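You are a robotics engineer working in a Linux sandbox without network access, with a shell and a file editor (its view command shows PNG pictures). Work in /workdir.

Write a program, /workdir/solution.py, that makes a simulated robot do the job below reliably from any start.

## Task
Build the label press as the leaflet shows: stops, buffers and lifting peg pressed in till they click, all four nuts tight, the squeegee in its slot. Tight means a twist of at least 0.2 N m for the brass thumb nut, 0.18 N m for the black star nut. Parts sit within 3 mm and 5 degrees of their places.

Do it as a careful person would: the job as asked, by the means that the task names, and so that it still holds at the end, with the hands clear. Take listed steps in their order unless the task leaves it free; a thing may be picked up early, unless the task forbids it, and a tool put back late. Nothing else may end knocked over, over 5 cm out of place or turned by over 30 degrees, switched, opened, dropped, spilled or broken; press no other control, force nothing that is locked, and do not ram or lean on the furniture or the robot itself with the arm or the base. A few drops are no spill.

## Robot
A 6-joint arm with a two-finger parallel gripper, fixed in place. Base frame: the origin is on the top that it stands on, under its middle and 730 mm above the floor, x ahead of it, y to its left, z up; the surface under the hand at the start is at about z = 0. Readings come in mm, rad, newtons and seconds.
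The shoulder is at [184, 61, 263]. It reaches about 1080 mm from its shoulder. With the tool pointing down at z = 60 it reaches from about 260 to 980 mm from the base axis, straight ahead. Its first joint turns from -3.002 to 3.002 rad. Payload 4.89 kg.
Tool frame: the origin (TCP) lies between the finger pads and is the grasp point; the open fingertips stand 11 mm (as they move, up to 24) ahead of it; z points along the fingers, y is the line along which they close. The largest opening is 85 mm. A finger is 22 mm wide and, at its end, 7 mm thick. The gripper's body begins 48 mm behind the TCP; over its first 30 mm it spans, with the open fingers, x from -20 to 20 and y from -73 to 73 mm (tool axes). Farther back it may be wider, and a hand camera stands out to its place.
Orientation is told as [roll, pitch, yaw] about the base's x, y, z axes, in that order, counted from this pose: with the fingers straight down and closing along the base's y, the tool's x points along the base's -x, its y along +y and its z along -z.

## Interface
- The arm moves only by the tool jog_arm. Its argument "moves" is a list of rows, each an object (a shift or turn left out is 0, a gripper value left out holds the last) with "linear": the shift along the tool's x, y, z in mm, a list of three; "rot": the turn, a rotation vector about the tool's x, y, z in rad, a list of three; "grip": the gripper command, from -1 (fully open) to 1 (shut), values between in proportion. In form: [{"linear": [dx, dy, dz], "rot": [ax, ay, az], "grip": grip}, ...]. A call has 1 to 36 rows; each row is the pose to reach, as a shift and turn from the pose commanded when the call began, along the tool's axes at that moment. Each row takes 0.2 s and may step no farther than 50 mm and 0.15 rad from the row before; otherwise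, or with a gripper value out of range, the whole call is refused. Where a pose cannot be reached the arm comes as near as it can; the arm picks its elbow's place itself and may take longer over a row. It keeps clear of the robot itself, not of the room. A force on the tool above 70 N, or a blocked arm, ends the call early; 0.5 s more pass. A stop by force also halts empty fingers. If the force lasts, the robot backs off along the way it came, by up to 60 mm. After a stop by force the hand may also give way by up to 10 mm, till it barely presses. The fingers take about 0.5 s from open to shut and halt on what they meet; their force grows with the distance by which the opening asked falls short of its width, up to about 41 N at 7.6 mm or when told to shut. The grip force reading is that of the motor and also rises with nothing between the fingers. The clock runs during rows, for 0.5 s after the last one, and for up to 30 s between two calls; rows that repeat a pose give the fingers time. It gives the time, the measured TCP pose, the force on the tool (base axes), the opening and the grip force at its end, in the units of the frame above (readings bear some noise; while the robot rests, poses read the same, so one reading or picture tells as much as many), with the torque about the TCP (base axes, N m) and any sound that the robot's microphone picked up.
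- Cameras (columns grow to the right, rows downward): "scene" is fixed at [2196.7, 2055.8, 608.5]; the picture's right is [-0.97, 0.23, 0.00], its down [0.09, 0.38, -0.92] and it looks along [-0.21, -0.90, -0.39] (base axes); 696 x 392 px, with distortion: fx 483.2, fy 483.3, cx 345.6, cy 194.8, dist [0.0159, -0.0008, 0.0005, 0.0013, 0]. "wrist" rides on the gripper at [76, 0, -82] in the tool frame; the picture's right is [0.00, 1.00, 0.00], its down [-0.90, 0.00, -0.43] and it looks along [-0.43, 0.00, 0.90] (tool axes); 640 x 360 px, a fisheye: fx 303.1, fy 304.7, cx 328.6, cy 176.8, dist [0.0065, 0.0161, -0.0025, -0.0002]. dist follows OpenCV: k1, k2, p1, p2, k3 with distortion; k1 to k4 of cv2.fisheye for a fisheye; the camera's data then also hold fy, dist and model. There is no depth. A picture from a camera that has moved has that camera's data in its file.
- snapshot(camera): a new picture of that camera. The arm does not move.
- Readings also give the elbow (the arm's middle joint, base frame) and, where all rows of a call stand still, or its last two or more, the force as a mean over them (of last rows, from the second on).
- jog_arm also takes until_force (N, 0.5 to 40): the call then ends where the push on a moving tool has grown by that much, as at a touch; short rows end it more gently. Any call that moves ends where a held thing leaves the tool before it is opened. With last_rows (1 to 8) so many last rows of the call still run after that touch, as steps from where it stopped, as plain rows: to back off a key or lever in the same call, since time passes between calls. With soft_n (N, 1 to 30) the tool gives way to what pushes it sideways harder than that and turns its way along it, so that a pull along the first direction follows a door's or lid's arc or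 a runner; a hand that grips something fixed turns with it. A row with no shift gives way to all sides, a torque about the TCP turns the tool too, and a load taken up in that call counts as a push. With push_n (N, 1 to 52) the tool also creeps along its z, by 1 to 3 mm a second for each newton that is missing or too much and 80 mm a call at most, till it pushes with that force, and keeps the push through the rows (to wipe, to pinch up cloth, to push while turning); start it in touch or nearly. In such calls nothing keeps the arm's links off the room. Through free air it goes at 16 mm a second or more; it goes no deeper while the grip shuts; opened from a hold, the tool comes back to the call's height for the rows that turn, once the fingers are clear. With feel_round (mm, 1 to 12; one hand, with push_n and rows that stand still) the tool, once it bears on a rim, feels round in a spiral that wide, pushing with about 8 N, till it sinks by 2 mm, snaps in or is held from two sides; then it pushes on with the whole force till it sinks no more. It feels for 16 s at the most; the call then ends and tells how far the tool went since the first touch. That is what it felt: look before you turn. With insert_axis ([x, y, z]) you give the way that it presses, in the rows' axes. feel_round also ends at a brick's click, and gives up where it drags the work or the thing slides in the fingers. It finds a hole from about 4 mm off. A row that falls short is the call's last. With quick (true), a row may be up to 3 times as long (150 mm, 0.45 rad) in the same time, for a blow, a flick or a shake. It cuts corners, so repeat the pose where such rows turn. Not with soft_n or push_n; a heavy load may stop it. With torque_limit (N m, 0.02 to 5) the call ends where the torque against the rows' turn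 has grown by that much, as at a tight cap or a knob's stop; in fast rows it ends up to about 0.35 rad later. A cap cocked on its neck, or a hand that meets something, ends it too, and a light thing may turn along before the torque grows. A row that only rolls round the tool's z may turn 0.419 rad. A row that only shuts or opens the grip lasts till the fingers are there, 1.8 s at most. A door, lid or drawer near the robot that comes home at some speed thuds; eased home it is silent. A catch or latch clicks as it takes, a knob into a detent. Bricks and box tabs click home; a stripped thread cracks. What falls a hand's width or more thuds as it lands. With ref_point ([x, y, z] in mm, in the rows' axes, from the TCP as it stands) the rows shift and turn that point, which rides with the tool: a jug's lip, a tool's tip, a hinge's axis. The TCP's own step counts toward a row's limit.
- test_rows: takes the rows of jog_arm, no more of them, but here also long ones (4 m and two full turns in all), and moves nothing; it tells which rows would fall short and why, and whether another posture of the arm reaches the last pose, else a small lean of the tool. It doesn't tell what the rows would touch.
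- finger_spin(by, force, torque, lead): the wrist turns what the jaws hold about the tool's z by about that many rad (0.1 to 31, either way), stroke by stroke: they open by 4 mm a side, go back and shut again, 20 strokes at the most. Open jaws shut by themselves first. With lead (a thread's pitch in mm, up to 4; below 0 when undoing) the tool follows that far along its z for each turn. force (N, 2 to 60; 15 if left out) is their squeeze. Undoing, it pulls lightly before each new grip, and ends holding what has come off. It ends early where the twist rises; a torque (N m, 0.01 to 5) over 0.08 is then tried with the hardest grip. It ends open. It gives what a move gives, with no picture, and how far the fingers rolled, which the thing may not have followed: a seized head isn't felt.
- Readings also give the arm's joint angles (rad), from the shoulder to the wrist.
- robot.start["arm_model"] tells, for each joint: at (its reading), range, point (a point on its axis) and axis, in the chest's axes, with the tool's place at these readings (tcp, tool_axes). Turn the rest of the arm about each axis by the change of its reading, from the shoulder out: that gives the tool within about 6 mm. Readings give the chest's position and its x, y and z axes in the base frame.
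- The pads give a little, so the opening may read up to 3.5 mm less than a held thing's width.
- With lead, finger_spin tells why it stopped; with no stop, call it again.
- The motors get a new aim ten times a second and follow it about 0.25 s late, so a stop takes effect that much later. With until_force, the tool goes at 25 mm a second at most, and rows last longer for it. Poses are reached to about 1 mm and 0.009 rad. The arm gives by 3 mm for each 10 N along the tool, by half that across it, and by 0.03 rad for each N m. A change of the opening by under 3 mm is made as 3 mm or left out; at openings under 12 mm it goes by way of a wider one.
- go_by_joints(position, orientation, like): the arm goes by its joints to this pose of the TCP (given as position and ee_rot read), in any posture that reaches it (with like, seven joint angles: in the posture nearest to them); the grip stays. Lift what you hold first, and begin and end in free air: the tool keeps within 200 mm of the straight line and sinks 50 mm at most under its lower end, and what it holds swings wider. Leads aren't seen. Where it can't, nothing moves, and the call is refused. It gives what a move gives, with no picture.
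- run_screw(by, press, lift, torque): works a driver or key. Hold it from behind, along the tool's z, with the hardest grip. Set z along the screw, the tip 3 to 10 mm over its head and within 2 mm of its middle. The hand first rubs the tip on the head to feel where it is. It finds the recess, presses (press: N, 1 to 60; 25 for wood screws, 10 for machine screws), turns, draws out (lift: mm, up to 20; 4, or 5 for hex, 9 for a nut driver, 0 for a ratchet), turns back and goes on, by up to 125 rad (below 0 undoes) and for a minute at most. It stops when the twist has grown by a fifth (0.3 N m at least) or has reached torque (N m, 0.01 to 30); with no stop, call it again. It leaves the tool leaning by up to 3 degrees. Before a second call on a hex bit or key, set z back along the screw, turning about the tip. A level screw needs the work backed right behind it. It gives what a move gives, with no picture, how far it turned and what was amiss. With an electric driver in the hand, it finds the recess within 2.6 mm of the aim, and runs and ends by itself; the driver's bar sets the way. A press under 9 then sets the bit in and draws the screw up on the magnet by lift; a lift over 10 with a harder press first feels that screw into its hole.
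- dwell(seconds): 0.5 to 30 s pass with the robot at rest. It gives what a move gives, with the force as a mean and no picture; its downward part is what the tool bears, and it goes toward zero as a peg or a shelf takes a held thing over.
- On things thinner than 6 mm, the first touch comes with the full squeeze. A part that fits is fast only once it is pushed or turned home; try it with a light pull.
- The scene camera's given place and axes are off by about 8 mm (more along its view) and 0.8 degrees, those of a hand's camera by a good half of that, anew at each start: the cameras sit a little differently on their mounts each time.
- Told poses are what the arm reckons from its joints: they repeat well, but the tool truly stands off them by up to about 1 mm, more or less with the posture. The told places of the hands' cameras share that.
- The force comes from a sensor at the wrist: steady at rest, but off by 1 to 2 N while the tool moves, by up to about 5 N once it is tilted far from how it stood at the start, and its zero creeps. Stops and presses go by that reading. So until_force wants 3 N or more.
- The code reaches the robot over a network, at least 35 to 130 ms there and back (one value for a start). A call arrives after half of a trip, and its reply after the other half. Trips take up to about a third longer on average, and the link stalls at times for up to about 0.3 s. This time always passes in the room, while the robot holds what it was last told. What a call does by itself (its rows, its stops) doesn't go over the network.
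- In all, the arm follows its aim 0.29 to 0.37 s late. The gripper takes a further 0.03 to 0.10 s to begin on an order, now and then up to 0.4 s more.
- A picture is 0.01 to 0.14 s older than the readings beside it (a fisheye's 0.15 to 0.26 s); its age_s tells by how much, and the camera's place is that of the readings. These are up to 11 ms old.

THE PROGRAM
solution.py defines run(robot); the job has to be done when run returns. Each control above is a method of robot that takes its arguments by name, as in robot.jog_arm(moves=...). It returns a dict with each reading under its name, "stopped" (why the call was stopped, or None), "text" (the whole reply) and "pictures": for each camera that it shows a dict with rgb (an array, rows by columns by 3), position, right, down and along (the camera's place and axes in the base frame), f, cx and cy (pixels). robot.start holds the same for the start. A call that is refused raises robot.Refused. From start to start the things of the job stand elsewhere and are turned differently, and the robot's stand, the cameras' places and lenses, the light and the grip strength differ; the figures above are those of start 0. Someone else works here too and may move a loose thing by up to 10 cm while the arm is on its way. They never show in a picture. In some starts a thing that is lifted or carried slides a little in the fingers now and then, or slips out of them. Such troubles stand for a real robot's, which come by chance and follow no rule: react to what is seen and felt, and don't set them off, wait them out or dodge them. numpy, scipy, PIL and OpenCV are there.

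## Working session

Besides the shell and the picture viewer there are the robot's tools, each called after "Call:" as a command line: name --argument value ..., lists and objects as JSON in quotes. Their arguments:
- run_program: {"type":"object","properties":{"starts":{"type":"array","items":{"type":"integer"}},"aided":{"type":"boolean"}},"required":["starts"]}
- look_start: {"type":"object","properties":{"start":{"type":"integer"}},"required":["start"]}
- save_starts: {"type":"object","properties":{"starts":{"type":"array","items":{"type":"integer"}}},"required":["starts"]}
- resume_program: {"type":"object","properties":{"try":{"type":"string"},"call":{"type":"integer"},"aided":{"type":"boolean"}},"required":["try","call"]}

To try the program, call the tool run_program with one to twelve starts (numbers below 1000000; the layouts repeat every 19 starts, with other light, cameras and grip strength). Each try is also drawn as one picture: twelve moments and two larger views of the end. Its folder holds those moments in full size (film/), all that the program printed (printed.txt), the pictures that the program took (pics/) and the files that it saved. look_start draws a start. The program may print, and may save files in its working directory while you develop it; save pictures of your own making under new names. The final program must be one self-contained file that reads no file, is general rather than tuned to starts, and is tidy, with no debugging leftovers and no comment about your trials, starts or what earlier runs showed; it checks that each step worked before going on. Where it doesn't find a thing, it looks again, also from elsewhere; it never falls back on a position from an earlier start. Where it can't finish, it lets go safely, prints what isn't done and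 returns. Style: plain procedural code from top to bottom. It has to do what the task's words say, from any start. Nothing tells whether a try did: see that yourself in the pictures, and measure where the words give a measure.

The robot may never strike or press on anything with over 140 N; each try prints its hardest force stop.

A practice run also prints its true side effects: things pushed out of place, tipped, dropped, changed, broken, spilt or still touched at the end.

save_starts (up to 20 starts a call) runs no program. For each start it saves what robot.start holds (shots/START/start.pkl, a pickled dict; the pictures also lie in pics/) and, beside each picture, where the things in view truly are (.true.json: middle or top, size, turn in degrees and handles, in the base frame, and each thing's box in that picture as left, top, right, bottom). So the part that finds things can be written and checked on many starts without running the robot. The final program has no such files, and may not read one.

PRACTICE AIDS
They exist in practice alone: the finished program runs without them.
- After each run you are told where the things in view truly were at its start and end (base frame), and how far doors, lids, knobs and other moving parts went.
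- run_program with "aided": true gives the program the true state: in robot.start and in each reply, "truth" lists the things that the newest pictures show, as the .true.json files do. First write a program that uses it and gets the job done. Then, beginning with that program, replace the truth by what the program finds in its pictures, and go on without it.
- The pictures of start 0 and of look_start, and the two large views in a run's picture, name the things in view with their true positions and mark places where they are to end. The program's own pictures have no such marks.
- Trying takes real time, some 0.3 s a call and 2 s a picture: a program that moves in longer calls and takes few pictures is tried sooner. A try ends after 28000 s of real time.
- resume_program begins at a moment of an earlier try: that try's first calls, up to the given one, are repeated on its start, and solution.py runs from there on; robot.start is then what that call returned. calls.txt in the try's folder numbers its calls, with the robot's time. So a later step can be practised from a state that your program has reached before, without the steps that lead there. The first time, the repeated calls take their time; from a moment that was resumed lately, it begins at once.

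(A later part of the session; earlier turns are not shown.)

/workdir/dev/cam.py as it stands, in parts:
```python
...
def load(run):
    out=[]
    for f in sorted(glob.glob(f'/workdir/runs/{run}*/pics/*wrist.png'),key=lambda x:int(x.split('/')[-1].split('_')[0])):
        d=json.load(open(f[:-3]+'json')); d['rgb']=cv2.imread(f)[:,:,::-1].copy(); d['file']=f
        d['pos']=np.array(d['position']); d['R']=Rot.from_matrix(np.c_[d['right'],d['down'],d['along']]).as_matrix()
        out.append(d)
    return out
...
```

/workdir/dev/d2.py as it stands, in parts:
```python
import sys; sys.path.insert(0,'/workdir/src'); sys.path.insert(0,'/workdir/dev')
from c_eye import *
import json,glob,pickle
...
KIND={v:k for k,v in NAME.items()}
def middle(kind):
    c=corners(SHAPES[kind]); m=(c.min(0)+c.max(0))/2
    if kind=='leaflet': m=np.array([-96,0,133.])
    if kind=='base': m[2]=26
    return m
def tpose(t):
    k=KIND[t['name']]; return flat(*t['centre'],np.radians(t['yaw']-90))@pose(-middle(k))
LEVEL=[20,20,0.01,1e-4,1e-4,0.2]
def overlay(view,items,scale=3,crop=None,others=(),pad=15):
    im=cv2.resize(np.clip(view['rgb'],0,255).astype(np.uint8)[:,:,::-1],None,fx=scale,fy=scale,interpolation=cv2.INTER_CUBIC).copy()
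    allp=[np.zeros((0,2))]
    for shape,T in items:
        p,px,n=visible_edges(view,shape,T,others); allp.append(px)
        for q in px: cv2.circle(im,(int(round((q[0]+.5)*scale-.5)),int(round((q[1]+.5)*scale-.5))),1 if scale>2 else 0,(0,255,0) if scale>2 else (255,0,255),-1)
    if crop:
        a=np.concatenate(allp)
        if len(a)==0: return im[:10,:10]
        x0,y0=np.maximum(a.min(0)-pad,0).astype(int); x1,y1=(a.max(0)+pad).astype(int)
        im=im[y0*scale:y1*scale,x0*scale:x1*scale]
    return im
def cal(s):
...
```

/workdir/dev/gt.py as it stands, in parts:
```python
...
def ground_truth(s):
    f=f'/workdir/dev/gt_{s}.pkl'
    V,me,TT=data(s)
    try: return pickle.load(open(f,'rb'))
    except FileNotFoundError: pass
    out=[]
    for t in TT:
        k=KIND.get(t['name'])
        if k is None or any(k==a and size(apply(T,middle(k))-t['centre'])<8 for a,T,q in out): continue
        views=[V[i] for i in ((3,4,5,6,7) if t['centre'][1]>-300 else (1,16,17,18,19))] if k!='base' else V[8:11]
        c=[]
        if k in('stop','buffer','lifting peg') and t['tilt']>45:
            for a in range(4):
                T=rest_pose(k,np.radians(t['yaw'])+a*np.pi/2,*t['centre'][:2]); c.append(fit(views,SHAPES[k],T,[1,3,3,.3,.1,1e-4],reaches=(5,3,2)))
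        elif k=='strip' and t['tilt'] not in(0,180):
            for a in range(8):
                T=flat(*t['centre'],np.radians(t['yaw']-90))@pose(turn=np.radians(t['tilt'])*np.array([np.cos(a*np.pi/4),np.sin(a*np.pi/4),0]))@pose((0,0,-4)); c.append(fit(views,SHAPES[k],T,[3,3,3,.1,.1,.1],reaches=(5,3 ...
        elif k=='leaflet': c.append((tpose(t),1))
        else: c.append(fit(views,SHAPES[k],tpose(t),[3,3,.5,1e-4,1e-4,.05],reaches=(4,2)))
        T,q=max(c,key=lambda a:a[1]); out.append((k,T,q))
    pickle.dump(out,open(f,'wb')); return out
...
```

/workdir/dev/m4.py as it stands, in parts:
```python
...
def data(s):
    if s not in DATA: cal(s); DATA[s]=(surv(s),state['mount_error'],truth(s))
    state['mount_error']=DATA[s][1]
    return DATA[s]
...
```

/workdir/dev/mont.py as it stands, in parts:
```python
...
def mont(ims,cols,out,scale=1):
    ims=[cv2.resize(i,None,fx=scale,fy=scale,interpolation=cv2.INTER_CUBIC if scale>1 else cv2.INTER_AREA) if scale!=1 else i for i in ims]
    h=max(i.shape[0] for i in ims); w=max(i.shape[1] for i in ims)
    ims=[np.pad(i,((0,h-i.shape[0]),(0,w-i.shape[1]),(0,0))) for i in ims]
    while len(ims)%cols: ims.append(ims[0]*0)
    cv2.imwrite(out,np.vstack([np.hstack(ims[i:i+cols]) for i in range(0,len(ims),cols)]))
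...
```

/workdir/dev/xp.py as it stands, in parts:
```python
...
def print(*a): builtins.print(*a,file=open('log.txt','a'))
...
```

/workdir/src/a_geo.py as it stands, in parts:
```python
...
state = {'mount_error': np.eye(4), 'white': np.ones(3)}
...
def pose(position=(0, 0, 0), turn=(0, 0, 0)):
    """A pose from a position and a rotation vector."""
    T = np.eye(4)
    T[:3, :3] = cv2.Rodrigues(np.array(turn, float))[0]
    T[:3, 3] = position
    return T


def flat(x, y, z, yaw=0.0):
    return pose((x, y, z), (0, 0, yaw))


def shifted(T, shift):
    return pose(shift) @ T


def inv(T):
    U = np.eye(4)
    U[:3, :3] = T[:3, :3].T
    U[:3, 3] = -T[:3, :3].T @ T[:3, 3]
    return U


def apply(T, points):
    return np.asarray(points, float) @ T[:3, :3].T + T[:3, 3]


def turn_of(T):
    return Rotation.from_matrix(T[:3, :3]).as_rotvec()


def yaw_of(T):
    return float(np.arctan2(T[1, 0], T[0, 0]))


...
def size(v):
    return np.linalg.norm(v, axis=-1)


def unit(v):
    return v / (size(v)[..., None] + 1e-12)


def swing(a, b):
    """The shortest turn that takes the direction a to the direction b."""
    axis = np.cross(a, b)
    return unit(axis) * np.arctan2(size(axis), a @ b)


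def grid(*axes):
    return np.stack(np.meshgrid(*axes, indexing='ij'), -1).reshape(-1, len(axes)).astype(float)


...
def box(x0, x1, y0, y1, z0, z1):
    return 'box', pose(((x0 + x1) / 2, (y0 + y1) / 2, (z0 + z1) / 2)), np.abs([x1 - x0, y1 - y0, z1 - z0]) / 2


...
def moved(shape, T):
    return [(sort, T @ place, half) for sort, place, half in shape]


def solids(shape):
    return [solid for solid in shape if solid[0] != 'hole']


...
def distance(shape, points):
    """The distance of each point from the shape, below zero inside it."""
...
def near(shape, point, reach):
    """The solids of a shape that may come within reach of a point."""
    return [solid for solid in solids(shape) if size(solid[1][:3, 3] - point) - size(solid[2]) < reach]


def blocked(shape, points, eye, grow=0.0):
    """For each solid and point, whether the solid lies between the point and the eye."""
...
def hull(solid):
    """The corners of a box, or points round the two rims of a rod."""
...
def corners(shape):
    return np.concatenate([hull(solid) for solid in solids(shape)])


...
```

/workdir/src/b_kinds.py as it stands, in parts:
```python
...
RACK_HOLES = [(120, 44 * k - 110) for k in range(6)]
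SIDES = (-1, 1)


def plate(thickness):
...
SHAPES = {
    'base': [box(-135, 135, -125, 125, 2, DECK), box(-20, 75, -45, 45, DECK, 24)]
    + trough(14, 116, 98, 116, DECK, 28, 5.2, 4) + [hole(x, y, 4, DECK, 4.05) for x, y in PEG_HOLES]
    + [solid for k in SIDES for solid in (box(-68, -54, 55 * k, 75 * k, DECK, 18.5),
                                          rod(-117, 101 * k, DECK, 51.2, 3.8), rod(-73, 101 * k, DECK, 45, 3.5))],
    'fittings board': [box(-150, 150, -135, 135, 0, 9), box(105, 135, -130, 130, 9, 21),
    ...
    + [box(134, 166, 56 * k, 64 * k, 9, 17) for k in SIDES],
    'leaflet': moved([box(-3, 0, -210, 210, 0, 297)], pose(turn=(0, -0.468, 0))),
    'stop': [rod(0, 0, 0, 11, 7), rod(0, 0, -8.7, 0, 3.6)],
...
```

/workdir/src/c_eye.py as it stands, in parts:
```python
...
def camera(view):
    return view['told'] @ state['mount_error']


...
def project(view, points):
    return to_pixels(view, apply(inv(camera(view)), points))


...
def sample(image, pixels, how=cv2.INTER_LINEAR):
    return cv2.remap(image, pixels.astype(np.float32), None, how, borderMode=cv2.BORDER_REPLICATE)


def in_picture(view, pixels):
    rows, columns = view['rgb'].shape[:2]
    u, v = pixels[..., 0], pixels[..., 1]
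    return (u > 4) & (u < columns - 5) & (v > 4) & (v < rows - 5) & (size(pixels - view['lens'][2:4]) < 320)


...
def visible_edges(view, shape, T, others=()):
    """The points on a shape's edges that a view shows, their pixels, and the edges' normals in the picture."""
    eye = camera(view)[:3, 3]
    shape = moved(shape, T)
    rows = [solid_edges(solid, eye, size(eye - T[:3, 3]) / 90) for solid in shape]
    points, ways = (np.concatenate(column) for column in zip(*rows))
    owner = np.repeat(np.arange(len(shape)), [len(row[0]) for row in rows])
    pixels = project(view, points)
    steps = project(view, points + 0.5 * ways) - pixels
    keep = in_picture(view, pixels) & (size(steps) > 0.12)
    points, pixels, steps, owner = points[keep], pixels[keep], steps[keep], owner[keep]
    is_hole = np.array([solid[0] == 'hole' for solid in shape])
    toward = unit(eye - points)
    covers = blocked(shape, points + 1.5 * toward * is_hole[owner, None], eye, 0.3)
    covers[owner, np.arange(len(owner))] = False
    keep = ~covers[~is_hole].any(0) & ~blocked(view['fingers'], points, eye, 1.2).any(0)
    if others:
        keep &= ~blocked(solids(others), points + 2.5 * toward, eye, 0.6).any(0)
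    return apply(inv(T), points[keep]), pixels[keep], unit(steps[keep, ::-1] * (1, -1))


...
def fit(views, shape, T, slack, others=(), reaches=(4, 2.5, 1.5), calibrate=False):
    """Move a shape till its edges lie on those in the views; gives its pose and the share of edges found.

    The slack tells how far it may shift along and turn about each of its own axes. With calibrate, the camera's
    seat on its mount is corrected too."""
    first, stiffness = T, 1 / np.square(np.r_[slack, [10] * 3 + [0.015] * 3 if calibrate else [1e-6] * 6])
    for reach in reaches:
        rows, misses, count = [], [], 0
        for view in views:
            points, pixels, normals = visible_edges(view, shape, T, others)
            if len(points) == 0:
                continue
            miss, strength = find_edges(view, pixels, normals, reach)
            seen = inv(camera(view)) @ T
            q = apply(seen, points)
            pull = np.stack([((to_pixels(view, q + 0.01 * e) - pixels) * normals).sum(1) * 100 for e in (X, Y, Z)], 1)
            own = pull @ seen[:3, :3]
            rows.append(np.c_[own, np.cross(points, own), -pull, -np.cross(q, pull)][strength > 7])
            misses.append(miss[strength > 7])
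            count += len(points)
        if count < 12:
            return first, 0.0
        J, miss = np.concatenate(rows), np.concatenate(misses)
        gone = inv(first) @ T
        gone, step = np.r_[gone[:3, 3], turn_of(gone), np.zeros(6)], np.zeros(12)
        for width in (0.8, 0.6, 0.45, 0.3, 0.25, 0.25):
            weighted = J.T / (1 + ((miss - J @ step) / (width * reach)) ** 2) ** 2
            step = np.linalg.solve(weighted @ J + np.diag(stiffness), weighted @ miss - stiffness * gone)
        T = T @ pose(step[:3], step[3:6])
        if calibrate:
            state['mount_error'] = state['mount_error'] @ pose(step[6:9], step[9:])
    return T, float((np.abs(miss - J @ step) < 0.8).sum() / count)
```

```bash
cd /workdir; python3 - <<'E'
import re
p='src/c_eye.py'; s=open(p).read()
s=s.replace("""    return apply(inv(T), points[keep]), pixels[keep], unit(steps[keep, ::-1] * (1, -1))
""","""    worth = 1 / np.sqrt(np.bincount(owner[keep]) + 10)[owner[keep]]
    return apply(inv(T), points[keep]), pixels[keep], unit(steps[keep, ::-1] * (1, -1)), worth
""")
s=s.replace('''"""The points on a shape's edges that a view shows, their pixels, and the edges' normals in the picture."""''','''"""The points on a shape's edges that a view shows, their pixels, the edges' normals there, and their worth."""''')
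s=s.replace("""        rows, misses, count = [], [], 0
        for view in views:
            points, pixels, normals = visible_edges(view, shape, T, others)""","""        rows, misses, worths, total = [], [], [], 0
        for view in views:
            points, pixels, normals, worth = visible_edges(view, shape, T, others)""")
s=s.replace("""            count += len(points)
        if count < 12:""","""            worths.append(worth[strength > 7])
            total += worth.sum()
        if total < 2.5:""")
s=s.replace("float((np.abs(miss - J @ step) < 0.8).sum() / count)","float(np.concatenate(worths) @ (np.abs(miss - J @ step) < 0.8) / total)")
open(p,'w').write(s)
p='dev/d2.py'; s=open(p).read()
s=s.replace("p,px,n=visible_edges","p,px,n,_=visible_edges"); open(p,'w').write(s)
p='src/b_kinds.py'; s=open(p).read()
s=s.replace("box(-3, 0, -210, 210, 0, 297)], pose(turn=(0, -0.468, 0)))","box(-3, 0, -210, 210, 0, 304)], LEAFLET_LEAN)")
s=s.replace("SIDES = (-1, 1)\n","SIDES = (-1, 1)\nLEAFLET_LEAN = pose(turn=(0, -0.465, 0))\n")
s+='''
# How many there are of each part, and its colour.
PARTS = {'stop': (3, 'red'), 'buffer': (2, 'dark'), 'shim': (2, 'blue'), 'block': (2, 'light'),
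         'hinge bar': (1, 'light'), 'keeper': (2, 'light'), 'thumb nut': (2, 'yellow'), 'screen': (1, 'purple'),
         'strip': (1, 'orange'), 'star nut': (2, 'dark'), 'lifting peg': (1, 'yellow'), 'squeegee': (1, 'tan')}
PEGS = ('stop', 'buffer', 'lifting peg')
NUTS = ('thumb nut', 'star nut')
ROUND = PEGS + NUTS

# The things that show their colour only in part: the colour, where it shows, and what covers it.
MARKS = {'base': ('green', SHAPES['base'][:1], SHAPES['base'][1:6]),
         'fittings board': ('brown', SHAPES['fittings board'][:1], []),
         'screen board': ('brown', SHAPES['screen board'][:1], []),
         'screen': ('purple', [box(-73, 73, -63, 63, 0, 4)], [])}

# The turns that take a part from upright to the other ways in which it can come to rest.
ON_END, ON_SIDE, UPSIDE_DOWN = (0, np.pi / 2, 0), (np.pi / 2, 0, 0), (np.pi, 0, 0)
TUMBLES = {**{kind: (ON_END, UPSIDE_DOWN) for kind in ROUND}, 'block': (ON_SIDE, UPSIDE_DOWN), 'shim': (ON_SIDE,),
           'keeper': (ON_SIDE,), 'strip': (ON_END,), 'squeegee': (ON_SIDE,)}


def bottom(kind, T):
    """The height of what a part rests on; a peg that stands upright rests on its shoulder."""
    return T[2, 3] if kind in PEGS and T[2, 2] > 0.9 else corners(moved(SHAPES[kind], T))[:, 2].min()


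def rests(kind):
    """The poses in which a thing can rest on the level z = 0, the upright one first."""
    tumbled = [pose(turn=turn) for turn in TUMBLES.get(kind, ())]
    return [np.eye(4)] + [shifted(T, -bottom(kind, T) * Z) for T in tumbled]


def middle(thing):
    return apply(thing['pose'], SHAPES[thing['kind']][0][1][:3, 3] * (thing['kind'] != 'screen'))


def shape_of(*things):
    return [solid for thing in things for solid in moved(SHAPES[thing['kind']], thing['pose'])]
'''
open(p,'w').write(s)
E
cat > src/d_find.py <<'E'
from c_eye import *
# ---------------------------------------------------------------- finding by colour

# For each colour: its hue and the spread of that in degrees, and the saturations between which it begins to count.
HUES = {'red': (-2, 13, 0.35, 0.5), 'orange': (21, 12, 0.46, 0.58), 'tan': (25, 9, 0.3, 0.4),
        'brown': (25, 22, 0.12, 0.25), 'yellow': (52, 18, 0.15, 0.35), 'green': (158, 35, 0.08, 0.18),
        'blue': (220, 22, 0.25, 0.42), 'purple': (270, 30, 0.12, 0.28), 'coloured': (0, 400, 0.05, 0.14)}
LEVEL = np.array([20, 20, 0.01, 1e-4, 1e-4, 0.2])
FREE = np.array([6, 6, 6, 0.15, 0.15, 0.15])


def ramp(value, zero, one):
    return np.clip((value - zero) / (one - zero), 0, 1)


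def balance_white(views):
    """Take the table top, which fills most of an overview, as grey."""
    rgb = np.concatenate([view['rgb'][:200:4, ::4].reshape(-1, 3) for view in views])
    rgb = rgb[(np.ptp(rgb, axis=1) < 0.22 * rgb.max(1)) & (rgb.min(1) > 50) & (rgb.max(1) < 235)]
    state['white'] = np.median(rgb / rgb.mean(1, keepdims=True), 0)


def likeness(view, colour):
    """For each pixel, from 0 to 1, how much it is of a colour."""
    if 'hsv' not in view:
        rgb = cv2.GaussianBlur(view['rgb'], (0, 0), 0.7) / state['white'] / np.median(view['rgb'])
        view['hsv'] = cv2.split(cv2.cvtColor(rgb.astype(np.float32), cv2.COLOR_RGB2HSV))
    if colour not in view:
        hue, saturation, value = view['hsv']
        if colour == 'dark':
            view[colour] = ramp(value, 1.05, 0.7) * ramp(saturation * (value + 0.15), 0.17, 0.09)
        elif colour == 'light':
            view[colour] = ramp(value, 0.4, 2.0) * ramp(saturation, 0.28, 0.16)
        else:
            centre, spread, weak, strong = HUES[colour]
            view[colour] = ramp(np.abs((hue - centre + 180) % 360 - 180), spread, 0.6 * spread) * ramp(saturation, weak, strong)
            if colour == 'tan':
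                view[colour] *= ramp(value, 0.6, 1.4)
    return view[colour]


def seen_at(view, points):
    """The pixels of points, and for each a weight that is high where the view is free, near and steep."""
    if 'free' not in view:
        rows, columns = view['rgb'].shape[:2]
        view['free'] = in_picture(view, grid(range(rows), range(columns))[:, ::-1]).reshape(rows, -1).astype(np.float32)
        for solid in view['fingers']:
            outline = cv2.convexHull(project(view, hull(solid)).astype(np.int32))
            cv2.fillConvexPoly(view['free'], outline, 0)
            cv2.polylines(view['free'], [outline], True, 0, 9)
    pixels, lines = project(view, points).astype(np.float32), camera(view)[:3, 3] - points
    return pixels, sample(view['free'], pixels) * lines[..., 2] ** 4 / (lines * lines).sum(-1) ** 3 * 1e6


def colour_at(views, sights, colour):
    total = sum(sample(likeness(view, colour), pixels) * weight for view, (pixels, weight) in zip(views, sights))
    return (total / (sum(weight for _, weight in sights) + 1e-3)).astype(np.float32)


def marks(kind):
    return MARKS.get(kind) or (PARTS[kind][1], solids(SHAPES[kind]), [s for s in SHAPES[kind] if s[0] == 'hole'])


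def outline_from_above(kind, rest, pitch):
    """A pattern that is positive where a thing shows its colour and negative round it, and the height of that top."""
    _, marked, bare = marks(kind)
    marked, bare = moved(marked, rest), [solid for solid in moved(bare, rest) if abs(solid[1][2, 2]) > 0.7]
    rim = max(4.0, 3 * pitch)
    count = int((size(corners(marked)[:, :2]).max() + rim) / pitch) + 1
    steps = (np.arange(-3 * count - 1, 3 * count + 2)) * pitch / 3
    points = grid(steps, steps, [-100])
    inside = blocked(marked, points, 1e5 * Z).any(0)
    if bare:
        inside &= ~blocked(bare, points, 1e5 * Z).any(0)
    inside = inside.reshape(len(steps), -1)
    around = ~inside & (cv2.distanceTransform(np.uint8(~inside), cv2.DIST_L2, 3) * pitch / 3 < rim)
    pattern = cv2.resize(np.float32(inside / inside.mean() - around / around.mean()), None, None, 1 / 3, 1 / 3, cv2.INTER_AREA)
    heights = hull(marked[0])[:, 2]
    return pattern / pattern.size, heights[heights >= heights.mean() - 0.1].mean()


def guesses(views, kind, centre, reach, levels, count, plans):
    """The poses round a point at which the colours best suit a kind of thing, each with its contrast."""
    span = size(corners(marks(kind)[1])[:, :2]).max()
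    pitch = 1.5 if span < 70 else 2.5 if span < 120 else 5.0
    xs, ys = (np.arange(-r, r + 1, pitch) + c for c, r in zip(centre, np.add(reach, 0.0)))
    found = []
    for rest in rests(kind):
        pattern, top = outline_from_above(kind, rest, pitch)
        turns = 1 if kind in ROUND and abs(rest[2, 2]) > 0.9 else int(np.clip(span / pitch / 2, 4, 16)) * 4
        half = np.abs(pattern - pattern[::-1, ::-1]).sum() < 0.05 and turns > 1
        yaws = np.arange(turns // 2 if half else turns) * 2 * np.pi / turns
        best, choice = np.zeros((len(xs), len(ys))), np.zeros((len(xs), len(ys), 2))
        for level in levels:
            key = pitch, round((level + top) / 4) * 4
            if key not in plans:
                plans[key] = [seen_at(view, grid(xs, ys, key[1:]).reshape(len(xs), -1, 3)) for view in views]
            plan = colour_at(views, plans[key], marks(kind)[0])
            for yaw in yaws if plan.max() > 0.25 else ():
                turn = cv2.getRotationMatrix2D(((len(pattern) - 1) / 2,) * 2, np.degrees(yaw), 1)
                contrast = cv2.filter2D(plan, -1, cv2.warpAffine(pattern, turn, pattern.shape))
                choice[contrast > best] = level, yaw
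                best = np.maximum(best, contrast)
        for _ in range(count):
            i, j = np.unravel_index(best.argmax(), best.shape)
            if best[i, j] < 0.15:
                break
            level, yaw = choice[i, j]
            one_sided = kind in PEGS + ('screen', 'hinge bar') and turns > 1 or kind not in PARTS
            found += [(flat(xs[i], ys[j], level, yaw + flip) @ rest, best[i, j]) for flip in (0, np.pi)[:1 + one_sided]]
            cv2.circle(best, (int(j), int(i)), int(max(11, span / 3) / pitch), 0, -1)
    return found


def find_fixture(views, kind, centre, reach, others=()):
    """The base or one of the boards, as a thing with a pose and a score."""
    found = []
    for T, contrast in guesses(views, kind, centre, reach, (0,), 3, {}):
        for quarter in (0, np.pi / 2):
            U, share = fit(views, SHAPES[kind], T @ flat(0, 0, 0, quarter), LEVEL, others, (9, 6, 4, 2.5, 2))
            found.append({'kind': kind, 'pose': U, 'score': contrast * share})
    return max(found, key=lambda thing: thing['score'], default={'score': 0})


def find_leaflet(views):
    """The leaflet, by its three rows of five drawings."""
    columns = np.arange(-160, 161, 80)
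    drawn = grid([0], np.r_[columns - 20, columns + 20], (40, 127, 215))
    blank = np.r_[grid([0], columns - 14, (3, 168, 257, 285)), grid([0], (-206, 206), (40, 127, 215))]
    places = grid(np.arange(60, 400, 7), np.arange(-800, 0, 9), np.arange(-0.5, 0.5, 0.05))
    scores = []
    for part in np.array_split(places, 8):
        x, y, z = apply(LEAFLET_LEAN, np.r_[drawn, blank]).T
        cos, sin = np.cos(part[:, 2:]), np.sin(part[:, 2:])
        points = np.stack([part[:, :1] + cos * x - sin * y, part[:, 1:2] + sin * x + cos * y, z + 0 * cos], -1)
        sights = [seen_at(view, points) for view in views]
        coloured, light = colour_at(views, sights, 'coloured'), colour_at(views, sights, 'light')
        scores.append(coloured[:, :len(drawn)].mean(1) + (light - coloured)[:, len(drawn):].mean(1))
    x, y, yaw = places[np.concatenate(scores).argmax()]
    T, share = fit(views, SHAPES['leaflet'], flat(x, y, 0, yaw), LEVEL, reaches=(10, 6, 4, 2.5))
    return {'kind': 'leaflet', 'pose': T, 'score': share}


def level_off(kind, T, levels):
    """The nearest pose in which a part rests squarely on one of the levels, or None if it is far from any."""
    for rest in rests(kind):
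        for flip in (np.eye(4), pose(turn=UPSIDE_DOWN)):
            up = (rest @ flip)[2, :3]
            if kind in ROUND and abs(up[2]) < 0.1:
                up = unit(T[2, :3] * (1, 1, 0))
            if up @ T[2, :3] > np.cos(0.07 if kind not in ROUND else 0.12):
                U = T @ pose(turn=swing(up, T[2, :3]))
                U = shifted(U, middle({'kind': kind, 'pose': T}) - middle({'kind': kind, 'pose': U}))
                gaps = np.array(levels) - bottom(kind, U)
                gap = gaps[np.abs(gaps).argmin()]
                return shifted(U, gap * Z) if abs(gap) < 2 else U
    return None


def find_parts(views, wanted, centre, reach, fixed):
    """The loose parts round a point; wanted tells how many there may be of each kind."""
    found, plans = [], {}
    for kind, count in wanted.items():
        for T, contrast in guesses(views, kind, centre, reach, (0, 9, 19), count + 2, plans) if count else ():
            thing = {'kind': kind, 'pose': T}
            close = sorted(views, key=lambda view: -seen_at(view, middle(thing)[None, None])[1].item())[:4]
            T, share = fit(close, SHAPES[kind], T, FREE, near(fixed, T[:3, 3], 200), (5, 4, 3, 2, 1.5))
            found.append({'kind': kind, 'pose': T, 'score': np.sqrt(contrast) * share, 'contrast': contrast, 'share': share})
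    taken = []
    state['all'] = found
    for thing in sorted(found, key=lambda thing: -thing['score']):
        inner = np.array([solid[1][:3, 3] for solid in solids(shape_of(thing))])
        clash = distance(fixed + shape_of(*taken), inner[:1]).min() < 1 or any(distance(shape_of(thing), middle(other)[None]) < 1 for other in taken)
        if thing['score'] > 0.2 and not clash and sum(t['kind'] == thing['kind'] for t in taken) < wanted[thing['kind']]:
            taken.append(thing)
    return taken
E
cd dev; sed -i 's/^from c_eye import \*/from d_find import */; s/^def middle(kind)/def tmiddle(kind)/; s/pose(-middle(k))/pose(-tmiddle(k))/; s/^LEVEL=.*//' d2.py; sed -i 's/middle(k))-t/tmiddle(k))-t/' gt.py
cat > t1.py <<'E'
from gt import *
import sys,time
for s in eval(sys.argv[1]):
    V,me,TT=data(s); G=ground_truth(s); O=[V[i] for i in (1,2,3)]
    t0=time.time(); balance_white(O)
    state['mount_error']=np.eye(4); out=[]
    b=find_fixture(O,'base',(430,-400),(330,600)); B=cal(s); d=inv(B)@b['pose']; out.append(f"base {b['score']:.2f} {d[:2,3]} {yaw_of(d):.2f}")
    data(s); fx=[b]
    for k in ('fittings board','screen board'):
        f=find_fixture(O,k,(430,-400),(330,600)); g=[T for kk,T,q in G if kk==k]
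        d=inv(g[0])@f['pose'] if g else f['pose']; out.append(f"{k[:3]} {f['score']:.2f} {d[:2,3]} {yaw_of(d):.2f}")
    t1=time.time()
    f=find_leaflet([V[2],V[11]]); g=[T for kk,T,q in G if kk=='leaflet']; d=inv(g[0])@f['pose'] if g else f['pose']; out.append(f"leaf {f['score']:.2f} {d[:2,3]} {yaw_of(d):.2f}")
    print(s,state['white'],' | '.join(out),round(t1-t0,1),round(time.time()-t1,1))
E
python3 t1.py "range(19)"
```

```text
0 [0.97 1.01 1.01] base 0.26 [-2.88 -0.78] -0.00 | fit 0.55 [442.14 -38.86] 0.00 | scr 0.25 [ 15.42 593.88] -0.05 | leaf 0.88 [ 209.11 -510.58] -0.22 3.5 1.1
1 [1.04 1.   0.96] base 0.37 [ 0.34 -3.11] -0.01 | fit 0.36 [441.5  -88.14] 0.01 | scr 0.20 [ 54.37 604.76] -0.09 | leaf 0.79 [-1.14  0.72] 0.02 3.5 1.0
2 [0.96 1.02 1.02] base 0.49 [4.04 2.47] -0.01 | fit 0.37 [-0.2   0.26] 0.00 | scr 0.44 [ 0.19 -0.39] 0.00 | leaf 0.80 [-3.99  0.09] 0.01 3.4 1.0
3 [1.05 1.02 0.93] base 0.43 [ 4.31 -5.82] 0.00 | fit 0.53 [ 440.48 -138.79] 0.00 | scr 0.40 [ 0.67 -0.23] 0.00 | leaf 0.74 [ 237.8  -362.52] -0.00 3.4 1.0
4 [1.02 1.02 0.96] base 0.68 [ 0.14 -5.31] -0.01 | fit 0.36 [-2.05  0.75] 0.00 | scr 0.21 [-47.97 624.13] 0.04 | leaf 0.78 [-2.69  0.39] 0.01 3.6 1.1
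5 [1.   1.02 0.98] base 0.60 [ 7.6  -2.46] -0.01 | fit 0.49 [ 440.72 -139.22] 0.00 | scr 0.30 [ 21.6  637.74] -3.13 | leaf 0.75 [ 252.07 -399.  ] -0.15 3.6 1.1
6 [1.02 1.04 0.95] base 0.53 [-4.37 -1.44] 0.00 | fit 0.47 [-0.68 -0.4 ] 0.00 | scr 0.32 [-0.37 -0.86] 0.00 | leaf 0.88 [-3.62  1.81] 0.01 3.5 1.1
7 [1.04 1.02 0.93] base 0.51 [ 0.22 -3.29] -0.01 | fit 0.40 [ 423.52 -140.44] -0.10 | scr 0.28 [1.06 0.6 ] 0.00 | leaf 0.79 [-2.    0.58] 0.01 3.6 1.1
8 [1.08 1.03 0.89] base 0.53 [-1.52  0.92] 0.01 | fit 0.38 [-1.06 -0.15] -0.00 | scr 0.26 [ 34.36 654.6 ] 3.06 | leaf 0.71 [-3.27  5.55] 0.01 3.7 1.0
9 [1.03 1.01 0.96] base 0.24 [-0.49 -1.48] 0.01 | fit 0.54 [-0.17  0.04] 0.00 | scr 0.33 [-0.29 -0.39] 0.00 | leaf 0.82 [-2.72  1.75] 0.01 3.7 1.2
10 [1.01 1.03 0.96] base 0.43 [-2.29 -3.22] -0.01 | fit 0.39 [ 426.71 -123.72] 0.02 | scr 0.28 [-0.48 -0.26] -0.00 | leaf 0.79 [-2.59 -0.14] 0.01 3.8 1.1
11 [1.03 1.02 0.95] base 0.47 [-1.71 -7.39] -0.00 | fit 0.39 [-3.2   0.52] 0.00 | scr 0.35 [2.62 0.67] 0.01 | leaf 0.72 [-2.07 -0.37] 0.01 3.8 1.0
12 [1.06 1.01 0.93] base 0.27 [ 1.55 -8.14] -0.00 | fit 0.44 [-2.26  0.99] 0.00 | scr 0.26 [ 421.85 -138.24] 0.00 | leaf 0.80 [-1.75 -0.26] 0.01 3.5 1.0
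13 [1.03 1.03 0.95] base 0.34 [ 2.27 -3.08] -0.01 | fit 0.37 [0.61 0.48] 0.01 | scr 0.31 [ 6.01 -0.29] 0.00 | leaf 0.74 [-1.11 -1.86] 0.01 3.6 1.1
14 [1.02 1.03 0.95] base 0.65 [-3.09 -3.34] 0.00 | fit 0.58 [ 442.09 -137.98] 0.00 | scr 0.24 [43.25  0.45] 0.00 | leaf 0.73 [ 278.64 -363.32] -0.05 3.7 1.1
15 [1.01 1.02 0.97] base 0.47 [-0.59 -1.78] 0.00 | fit 0.35 [-3.47 -0.03] 0.00 | scr 0.28 [-1.99  0.59] -0.00 | leaf 0.75 [ 268.31 -477.27] -0.13 3.7 0.9
16 [1.01 1.02 0.98] base 0.68 [ 1.06 -0.15] -0.00 | fit 0.45 [ 437.46 -138.21] 0.00 | scr 0.31 [-0.23 -0.44] 0.01 | leaf 0.74 [-3.31 -0.95] 0.01 3.2 0.9
17 [1.05 1.02 0.93] base 0.26 [0.52 0.91] -0.01 | fit 0.36 [-1.07 -0.38] -0.00 | scr 0.37 [ 2.49 -0.49] 0.00 | leaf 0.75 [-1.44 -0.34] 0.01 3.6 1.0
18 [0.98 1.01 1.01] base 0.52 [-2.06 -6.6 ] -0.01 | fit 0.38 [-0.81 -1.02] 0.01 | scr 0.22 [-54.19 622.56] 0.07 | leaf 0.76 [ 208.89 -372.68] -0.05 3.5 0.9
```

```bash
cd /workdir; python3 - <<'E'
p='src/d_find.py'; s=open(p).read()
s=s.replace("def guesses(views, kind, centre, reach, levels, count, plans):","def guesses(views, kind, centre, reach, levels, count, known, plans):")
s=s.replace("""            if key not in plans:
                plans[key] = [seen_at(view, grid(xs, ys, key[1:]).reshape(len(xs), -1, 3)) for view in views]
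            plan = colour_at(views, plans[key], marks(kind)[0])
""","""            if key not in plans:
                plans[key] = [seen_at(view, grid(xs, ys, key[1:]).reshape(len(xs), -1, 3)) for view in views]
            plan = colour_at(views, plans[key], marks(kind)[0])
            for points in map(hull, solids(known)):
                if points[:, 2].min() - 4 < level + top < points[:, 2].max() + 3:
                    cv2.fillConvexPoly(plan, cv2.convexHull(np.int32((points[:, 1::-1] - (ys[0], xs[0])) / pitch + 0.5)), 0)
""")
s=s.replace("(0,), 3, {})","(0,), 4, others, {})").replace("count + 2, plans)","count + 2, fixed, plans)")
s=s.replace("int(max(11, span / 3) / pitch)","int(max(11, span / 8) / pitch)")
open(p,'w').write(s)
E
cd dev; cat > t2.py <<'E'
from gt import *
import sys,time
def fixtures(s):
    f=f'fx_{s}.pkl'
    V,me,TT=data(s); O=[V[i] for i in (1,2,3)]; balance_white(O)
    try: return pickle.load(open(f,'rb'))
    except FileNotFoundError: pass
    fx=[find_fixture(O,'base',(430,-400),(330,600))]
    fx.append(find_leaflet([V[2],V[11]]))
    fx.append(find_fixture(O,'fittings board',(430,-400),(330,600),shape_of(*fx)))
    sc=find_parts(O,{'screen':1},(430,-400),(330,650),shape_of(*fx))
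    fx.append(find_fixture(O,'screen board',(430,-400),(330,600),shape_of(*fx,*sc)))
    pickle.dump(fx,open(f,'wb')); return fx
def cmp(th,G):
    c=[(size(middle({'kind':k,'pose':T})-middle(th)),T) for k,T,q in G if k==th['kind']]
    if not c: return 99,99
    d,T=min(c,key=lambda a:a[0]); k=th['kind']; U=th['pose']
    if k in ROUND: a=np.arccos(np.clip(T[:3,2]@U[:3,2],-1,1))
    else:
        sy=[np.eye(4)]+([pose(turn=np.pi*Z)] if k in('shim','keeper','block','strip','squeegee') else [])+([pose(turn=np.pi*X),pose(turn=np.pi*Y)] if k in('shim','keeper','strip') else [])
        a=min(size(turn_of(inv(T)@U@S)) for S in sy)
    return d,np.degrees(a)
if __name__=='__main__':
  for s in eval(sys.argv[1]):
    t0=time.time(); fx=fixtures(s); V,me,TT=data(s); G=ground_truth(s); t1=time.time()
    out=[f"{f['kind'][:3]} {f['score']:.2f} %.0f %.0f"%cmp(f,G) for f in fx[2:]]
    ims=[]
    for f,idx,kinds in((fx[2],(3,4,5,6,7),('stop','buffer','shim','block','keeper','thumb nut','star nut','lifting peg')),(fx[3],(1,16,17,18,19),('hinge bar','screen','strip','squeegee'))):
        found=find_parts([V[i] for i in idx],{k:PARTS[k][0] for k in kinds},f['pose'][:2,3],(220,220) if idx[0]==3 else (300,320),shape_of(*fx))
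        for th in found:
            d,a=cmp(th,G)
            if d>2.5 or a>7 or th['score']<.4: out.append(f"{th['kind']} c{th['contrast']:.2f} s{th['share']:.2f} d{d:.1f} a{a:.0f}")
        for k in kinds:
            n=sum(t['kind']==k for t in found)
            if n<PARTS[k][0]: out.append(f'MISS {k}')
        rest=[t for t in state['all'] if all(size(middle(t)-middle(u))>20 for u in found)]
        if rest: t=max(rest,key=lambda t:t['score']); out.append(f"next {t['kind']} {t['score']:.2f}")
        v=V[idx[0]]; ims.append(overlay(v,[(SHAPES[t['kind']],t['pose']) for t in found+[f]],3,True))
    mont(ims,2,f'det_{s}.png')
    print(s,' | '.join(out),round(t1-t0,1),round(time.time()-t1,1),flush=True)
E
export OMP_NUM_THREADS=1 OPENBLAS_NUM_THREADS=1; python3 t2.py "range(0,10)" > a.txt 2>&1 & python3 t2.py "range(10,19)" > b.txt 2>&1; wait; cat a.txt b.txt
```

```text
0 fit 0.56 99 99 | scr 0.33 1 0 | lifting peg c0.75 s0.80 d3.3 a20 | block c0.51 s0.91 d37.5 a1 | next block 0.44 | squeegee c0.74 s0.47 d277.5 a87 | MISS hinge bar | next squeegee 0.52 7.5 14.7
1 fit 0.36 99 99 | scr 0.24 4 1 | buffer c0.75 s0.72 d0.9 a7 | block c0.61 s0.64 d39.2 a1 | star nut c0.78 s0.53 d53.9 a3 | lifting peg c0.61 s0.53 d99.0 a99 | buffer c0.71 s0.45 d0.7 a6 | keeper c0.59 s0.49 d0.6 a6 | next lifting peg 0.29 | next squeegee 0.22 7.4 15.1
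2 fit 0.37 0 0 | scr 0.42 0 0 | star nut c0.61 s0.75 d177.0 a1 | block c0.61 s0.70 d38.1 a0 | stop c0.78 s0.62 d3.6 a1 | lifting peg c0.59 s0.67 d99.0 a99 | stop c0.74 s0.53 d1.7 a10 | next buffer 0.54 | next strip 0.19 7.1 14.5
3 fit 0.53 99 99 | scr 0.40 1 0 | thumb nut c0.81 s0.83 d1.2 a9 | keeper c0.62 s0.93 d148.4 a73 | block c0.57 s0.93 d37.6 a2 | block c0.62 s0.70 d77.8 a179 | next keeper 0.34 | next squeegee 0.22 6.9 13.8
4 fit 0.36 2 0 | scr 0.27 3 0 | buffer c0.78 s0.73 d1.1 a7 | star nut c0.58 s0.78 d100.4 a3 | block c0.67 s0.71 d0.2 a179 | lifting peg c0.57 s0.70 d99.0 a99 | next block 0.34 | squeegee c0.66 s0.58 d245.4 a77 | MISS hinge bar | next squeegee 0.40 7.1 14.9
5 fit 0.49 99 99 | scr 0.26 16 0 | star nut c0.73 s0.85 d72.2 a1 | block c0.61 s0.84 d37.5 a0 | block c0.65 s0.79 d37.6 a180 | buffer c0.83 s0.68 d6.7 a2 | lifting peg c0.61 s0.80 d99.0 a99 | stop c0.76 s0.71 d0.8 a9 | next buffer 0.39 | strip c0.73 s0.65 d14.2 a25 | squeegee c0.52 s0.44 d252.8 a89 | next squeegee 0.30 6.8 14.3
6 fit 0.47 1 0 | scr 0.33 1 0 | block c0.68 s0.80 d37.5 a1 | thumb nut c0.68 s0.49 d0.8 a173 | block c0.43 s0.39 d183.7 a99 | next buffer 0.46 | next squeegee 0.35 7.5 13.8
7 fit 0.40 99 99 | scr 0.30 1 0 | buffer c0.76 s0.82 d1.0 a8 | buffer c0.75 s0.80 d1.1 a8 | next keeper 0.50 | strip c0.57 s0.74 d4.5 a5 | squeegee c0.58 s0.37 d268.8 a72 | next strip 0.32 6.8 13.6
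8 fit 0.40 1 0 | scr 0.37 3 0 | star nut c0.76 s0.80 d72.0 a2 | keeper c0.71 s0.77 d89.9 a89 | lifting peg c0.61 s0.72 d99.0 a99 | block c0.62 s0.64 d86.2 a176 | thumb nut c0.27 s0.48 d0.9 a174 | next block 0.43 | strip c0.51 s0.80 d3.9 a3 | next squeegee 0.42 6.8 13.5
9 fit 0.54 0 0 | scr 0.34 1 0 | star nut c0.77 s0.86 d57.6 a2 | lifting peg c0.62 s0.74 d99.0 a99 | next keeper 0.40 | squeegee c0.53 s0.94 d229.1 a77 | next squeegee 0.48 7.0 14.3
10 fit 0.39 99 99 | scr 0.28 1 0 | buffer c0.78 s0.74 d1.0 a9 | keeper c0.62 s0.71 d89.4 a77 | lifting peg c0.57 s0.73 d99.0 a99 | block c0.39 s0.38 d7.2 a85 | next block 0.43 | hinge bar c0.52 s0.62 d3.2 a0 | squeegee c0.62 s0.45 d225.3 a87 | next squeegee 0.31 7.3 14.8
11 fit 0.40 3 0 | scr 0.33 2 0 | lifting peg c0.69 s0.80 d99.0 a99 | keeper c0.59 s0.75 d108.1 a49 | block c0.55 s0.71 d37.6 a1 | block c0.59 s0.67 d69.9 a178 | next lifting peg 0.57 | MISS squeegee | next squeegee 0.59 7.3 14.3
12 fit 0.45 2 0 | scr 0.14 99 99 | star nut c0.76 s0.76 d79.9 a4 | lifting peg c0.59 s0.77 d0.7 a9 | block c0.57 s0.78 d36.6 a180 | thumb nut c0.19 s0.51 d0.7 a173 | MISS block | next lifting peg 0.31 | strip c0.54 s0.65 d18.9 a80 | MISS hinge bar | next squeegee 0.38 6.9 14.4
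13 fit 0.36 4 0 | scr 0.33 6 0 | buffer c0.76 s0.70 d0.7 a8 | star nut c0.76 s0.67 d0.7 a8 | keeper c0.53 s0.54 d1.2 a3 | shim c0.71 s0.41 d0.8 a3 | buffer c0.54 s0.42 d1.9 a95 | next keeper 0.32 | strip c0.77 s0.68 d3.4 a3 | squeegee c0.71 s0.51 d195.9 a86 | next squeegee 0.38 6.8 13.9
14 fit 0.58 99 99 | scr 0.24 43 0 | block c0.61 s0.94 d37.5 a1 | lifting peg c0.62 s0.69 d99.0 a99 | next keeper 0.48 | MISS strip | next hinge bar 0.18 7.0 14.0
15 fit 0.35 3 0 | scr 0.30 2 0 | thumb nut c0.75 s0.78 d0.9 a8 | block c0.66 s0.77 d38.4 a2 | block c0.74 s0.62 d52.2 a179 | keeper c0.58 s0.67 d153.5 a44 | lifting peg c0.56 s0.53 d5.2 a100 | star nut c0.72 s0.47 d14.4 a9 | next block 0.52 | MISS hinge bar | next strip 0.35 7.3 15.0
16 fit 0.45 99 99 | scr 0.27 1 1 | star nut c0.73 s0.86 d99.0 a99 | star nut c0.74 s0.75 d99.0 a99 | block c0.75 s0.70 d111.2 a180 | lifting peg c0.70 s0.63 d99.0 a99 | block c0.48 s0.75 d37.8 a176 | keeper c0.44 s0.58 d244.4 a112 | buffer c0.73 s0.39 d1.5 a12 | next buffer 0.38 | strip c0.64 s0.74 d9.3 a4 | squeegee c0.68 s0.52 d241.2 a88 | next squeegee 0.35 7.4 13.9
17 fit 0.37 1 0 | scr 0.35 3 0 | lifting peg c0.56 s0.76 d99.0 a99 | keeper c0.54 s0.60 d0.6 a7 | next keeper 0.35 | strip c0.64 s0.84 d5.2 a1 | next squeegee 0.30 6.9 13.9
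18 fit 0.38 1 1 | scr 0.27 2 1 | buffer c0.75 s0.76 d2.7 a5 | stop c0.73 s0.74 d2.7 a1 | thumb nut c0.75 s0.72 d0.8 a10 | thumb nut c0.75 s0.67 d0.5 a8 | star nut c0.67 s0.70 d2.7 a1 | buffer c0.77 s0.65 d2.7 a7 | stop c0.83 s0.49 d4.1 a176 | block c0.56 s0.58 d37.5 a176 | star nut c0.72 s0.46 d11.4 a8 | keeper c0.64 s0.48 d2.4 a4 | keeper c0.54 s0.49 d1.4 a7 | next block 0.37 | screen c0.78 s0.57 d3.3 a4 | next squeegee 0.30 6.6 13.6
```

```bash
cd /workdir; ls runs; grep -h -A1 -i "spin" runs/01[2-6]*/log.txt | cut -c1-330 | head -30; cat solution.py | head -40
```

```text
002_start1
003_start0
004_start0
005_start0
006_start0
007_start0
008_start15
009_start0
009_start1
009_start2
009_start3
009_start4
009_start5
009_start6
009_start7
009_start8
009_start9
010_start10
010_start11
010_start12
010_start13
010_start14
010_start15
010_start16
010_start17
010_start18
011_start15
012_start15
013_start15
014_start15
015_start15
016_start15
spin t 426.0 [324.2, -439.9, 74.8] [-0.002, 0.012, 2.28] F [-0.3, -0.3, -0.2] M [0.03, -0.06, -0.01] gap 38.5 0.2 | None
   >> ['mean force: [-0.21, -0.27, -0.12]', 'fingers rolled: 19.722', 'strokes: 7']
--
spin t 489.0 [323.5, -439.0, 70.5] [0.0, 0.01, 2.287] F [-0.1, -0.4, 0.3] M [0.05, -0.02, 0.0] gap 38.5 0.1 | None
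   >> ['mean force: [-0.02, -0.35, 0.3]', 'fingers rolled: 15.708', 'strokes: 6']
--
spin t 513.4 [323.0, -438.5, 69.8] [0.006, 0.002, -2.319] F [0.1, -0.4, -0.1] M [0.05, -0.01, 0.0] gap 38.5 0.1 | the twist at the wrist rose to the torque asked for
   >> ['mean force: [0.07, -0.56, -0.09]', 'fingers rolled: 2.217', 'strokes: 3', 'stopped: the twist at the wrist rose to the torque asked for']
--
spin t 525.3 [322.7, -438.3, 69.8] [0.002, 0.002, -2.33] F [-0.1, -0.9, 0.0] M [0.14, -0.02, 0.0] gap 38.5 0.0 | the twist at the wrist rose to the torque asked for
   >> ['mean force: [-0.13, -0.77, 0.0]', 'fingers rolled: 0.0', 'strokes: 2', 'stopped: the twist at the wrist rose to the torque asked for']
--
spin t 621.0 [324.6, -236.1, 77.0] [-0.002, 0.0, 2.616] F [-0.1, -0.4, 0.0] M [0.05, -0.02, 0.01] gap 39.2 0.1 | None
   >> ['mean force: [-0.08, -0.41, -0.16]', 'fingers rolled: 19.373', 'strokes: 7']
spin t 683.2 [324.7, -235.6, 72.2] [0.01, 0.005, 2.62] F [-0.2, -1.0, -0.1] M [0.13, -0.04, 0.01] gap 38.9 0.1 | None
   >> ['mean force: [-0.23, -0.83, -0.13]', 'fingers rolled: 15.708', 'strokes: 6']
spin t 719.7 [324.9, -235.5, 71.1] [0.001, -0.002, -2.134] F [-0.2, -0.8, 0.1] M [0.11, -0.05, 0.01] gap 39.6 0.1 | the twist at the wrist rose to the torque asked for
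   >> ['mean force: [-0.26, -0.86, 0.05]', 'fingers rolled: 5.358', 'strokes: 4', 'stopped: the twist at the wrist rose to the torque asked for']
--
spin t 872.4 [377.0, -293.8, 86.7] [0.0, -0.005, 2.616] F [0.1, -0.7, 0.0] M [0.09, 0.0, 0.01] gap 39.2 0.0 | None
   >> ['mean force: [0.31, -0.67, 0.08]', 'fingers rolled: 19.373', 'strokes: 7']
spin t 933.8 [376.8, -293.2, 83.9] [-0.003, 0.005, 2.623] F [0.5, -0.9, 0.0] M [0.14, 0.05, 0.0] gap 39.2 0.0 | None
   >> ['mean force: [0.27, -0.79, 0.11]', 'fingers rolled: 15.708', 'strokes: 6']
spin t 957.9 [376.9, -292.8, 83.5] [-0.002, 0.0, -2.498] F [0.2, -0.5, 0.5] M [0.08, 0.01, 0.0] gap 39.6 0.0 | the twist at the wrist rose to the torque asked for
   >> ['mean force: [0.12, -0.79, 0.22]', 'fingers rolled: 2.286', 'strokes: 3', 'stopped: the twist at the wrist rose to the torque asked for']
import sys; sys.path.insert(0,'/workdir/dev')
from xp import *
def run(robot):
    begin(robot); B=loadcal(); up(200); pi=np.pi
    go(camera_on(B[:3,3],260,0,0.3)); v=tlook(); B,q=fit([v],BASE,B,LEVEL,reaches=(6,4,2.5,1.5)); state['B']=B
    H=pick('brass',(522,-152),grip_at(0,0,8,26,0),26,high=120,guess=flat(522,-152,9)); Q=B@pose((-117,101,41.5))
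    place('brass',H,Q,15,force=5,high=120)
    for k in range(4):
        call('finger_spin',by=31,lead=1.25,torque=0.3); say('spin',True)
        if state['reading']['stopped']: break
    up(200)
    go(camera_on(B[:3,3],260,0,0.3)); v=tlook(); B,q=fit([v],BASE,B,LEVEL,reaches=(6,4,2.5,1.5)); state['B']=B
    H=pick('screen',(357,-720),grip_at(0,-74,4,22,0),22,high=140,guess=flat(357,-720,9,np.radians(31))); Q=B@pose((20,0,26.5))
    go(hand_pose((500,-500,150),0)); v=tlook(); print([t for t in v['truth'] if 'screen' in t['name']])
    place('screen',H,Q,42,high=140); leave('screen',22,Q,140)
    H=pick('strip',(595,-617),grip_at(0,0,1,20,-pi/2),20,high=140,guess=flat(595,-617,17,np.radians(3))); Q=B@pose((-64,0,44))
    place('strip',H,Q,24,high=140); leave('strip',20,Q,140)
    H=pick('star',(500,-9),grip_at(0,0,8,26,0),26,high=140,guess=flat(500,-9,9)); Q=B@pose((-64,45,52))
    place('star',H,Q,16,force=5,high=140)
    for k in range(4):
        call('finger_spin',by=31,lead=1.0,torque=0.3); say('spin',True)
        if state['reading']['stopped']: break
    leave('star',26,Q,140)
    H=pick('squeegee',(360,-523),grip_at(0,0,40,16,0),16,high=170,guess=flat(360,-523,9,np.radians(3))); Q=B@pose((63.3,107,14))
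    place('squeegee',H,Q,20,high=170,deeper=3); leave('squeegee',16,Q,170)
    for yaw in (0,-1.57,-3): go(camera_on(B[:3,3]+[0,0,30],230,yaw,0.2)); v=tlook()
    print(v['truth'])
```

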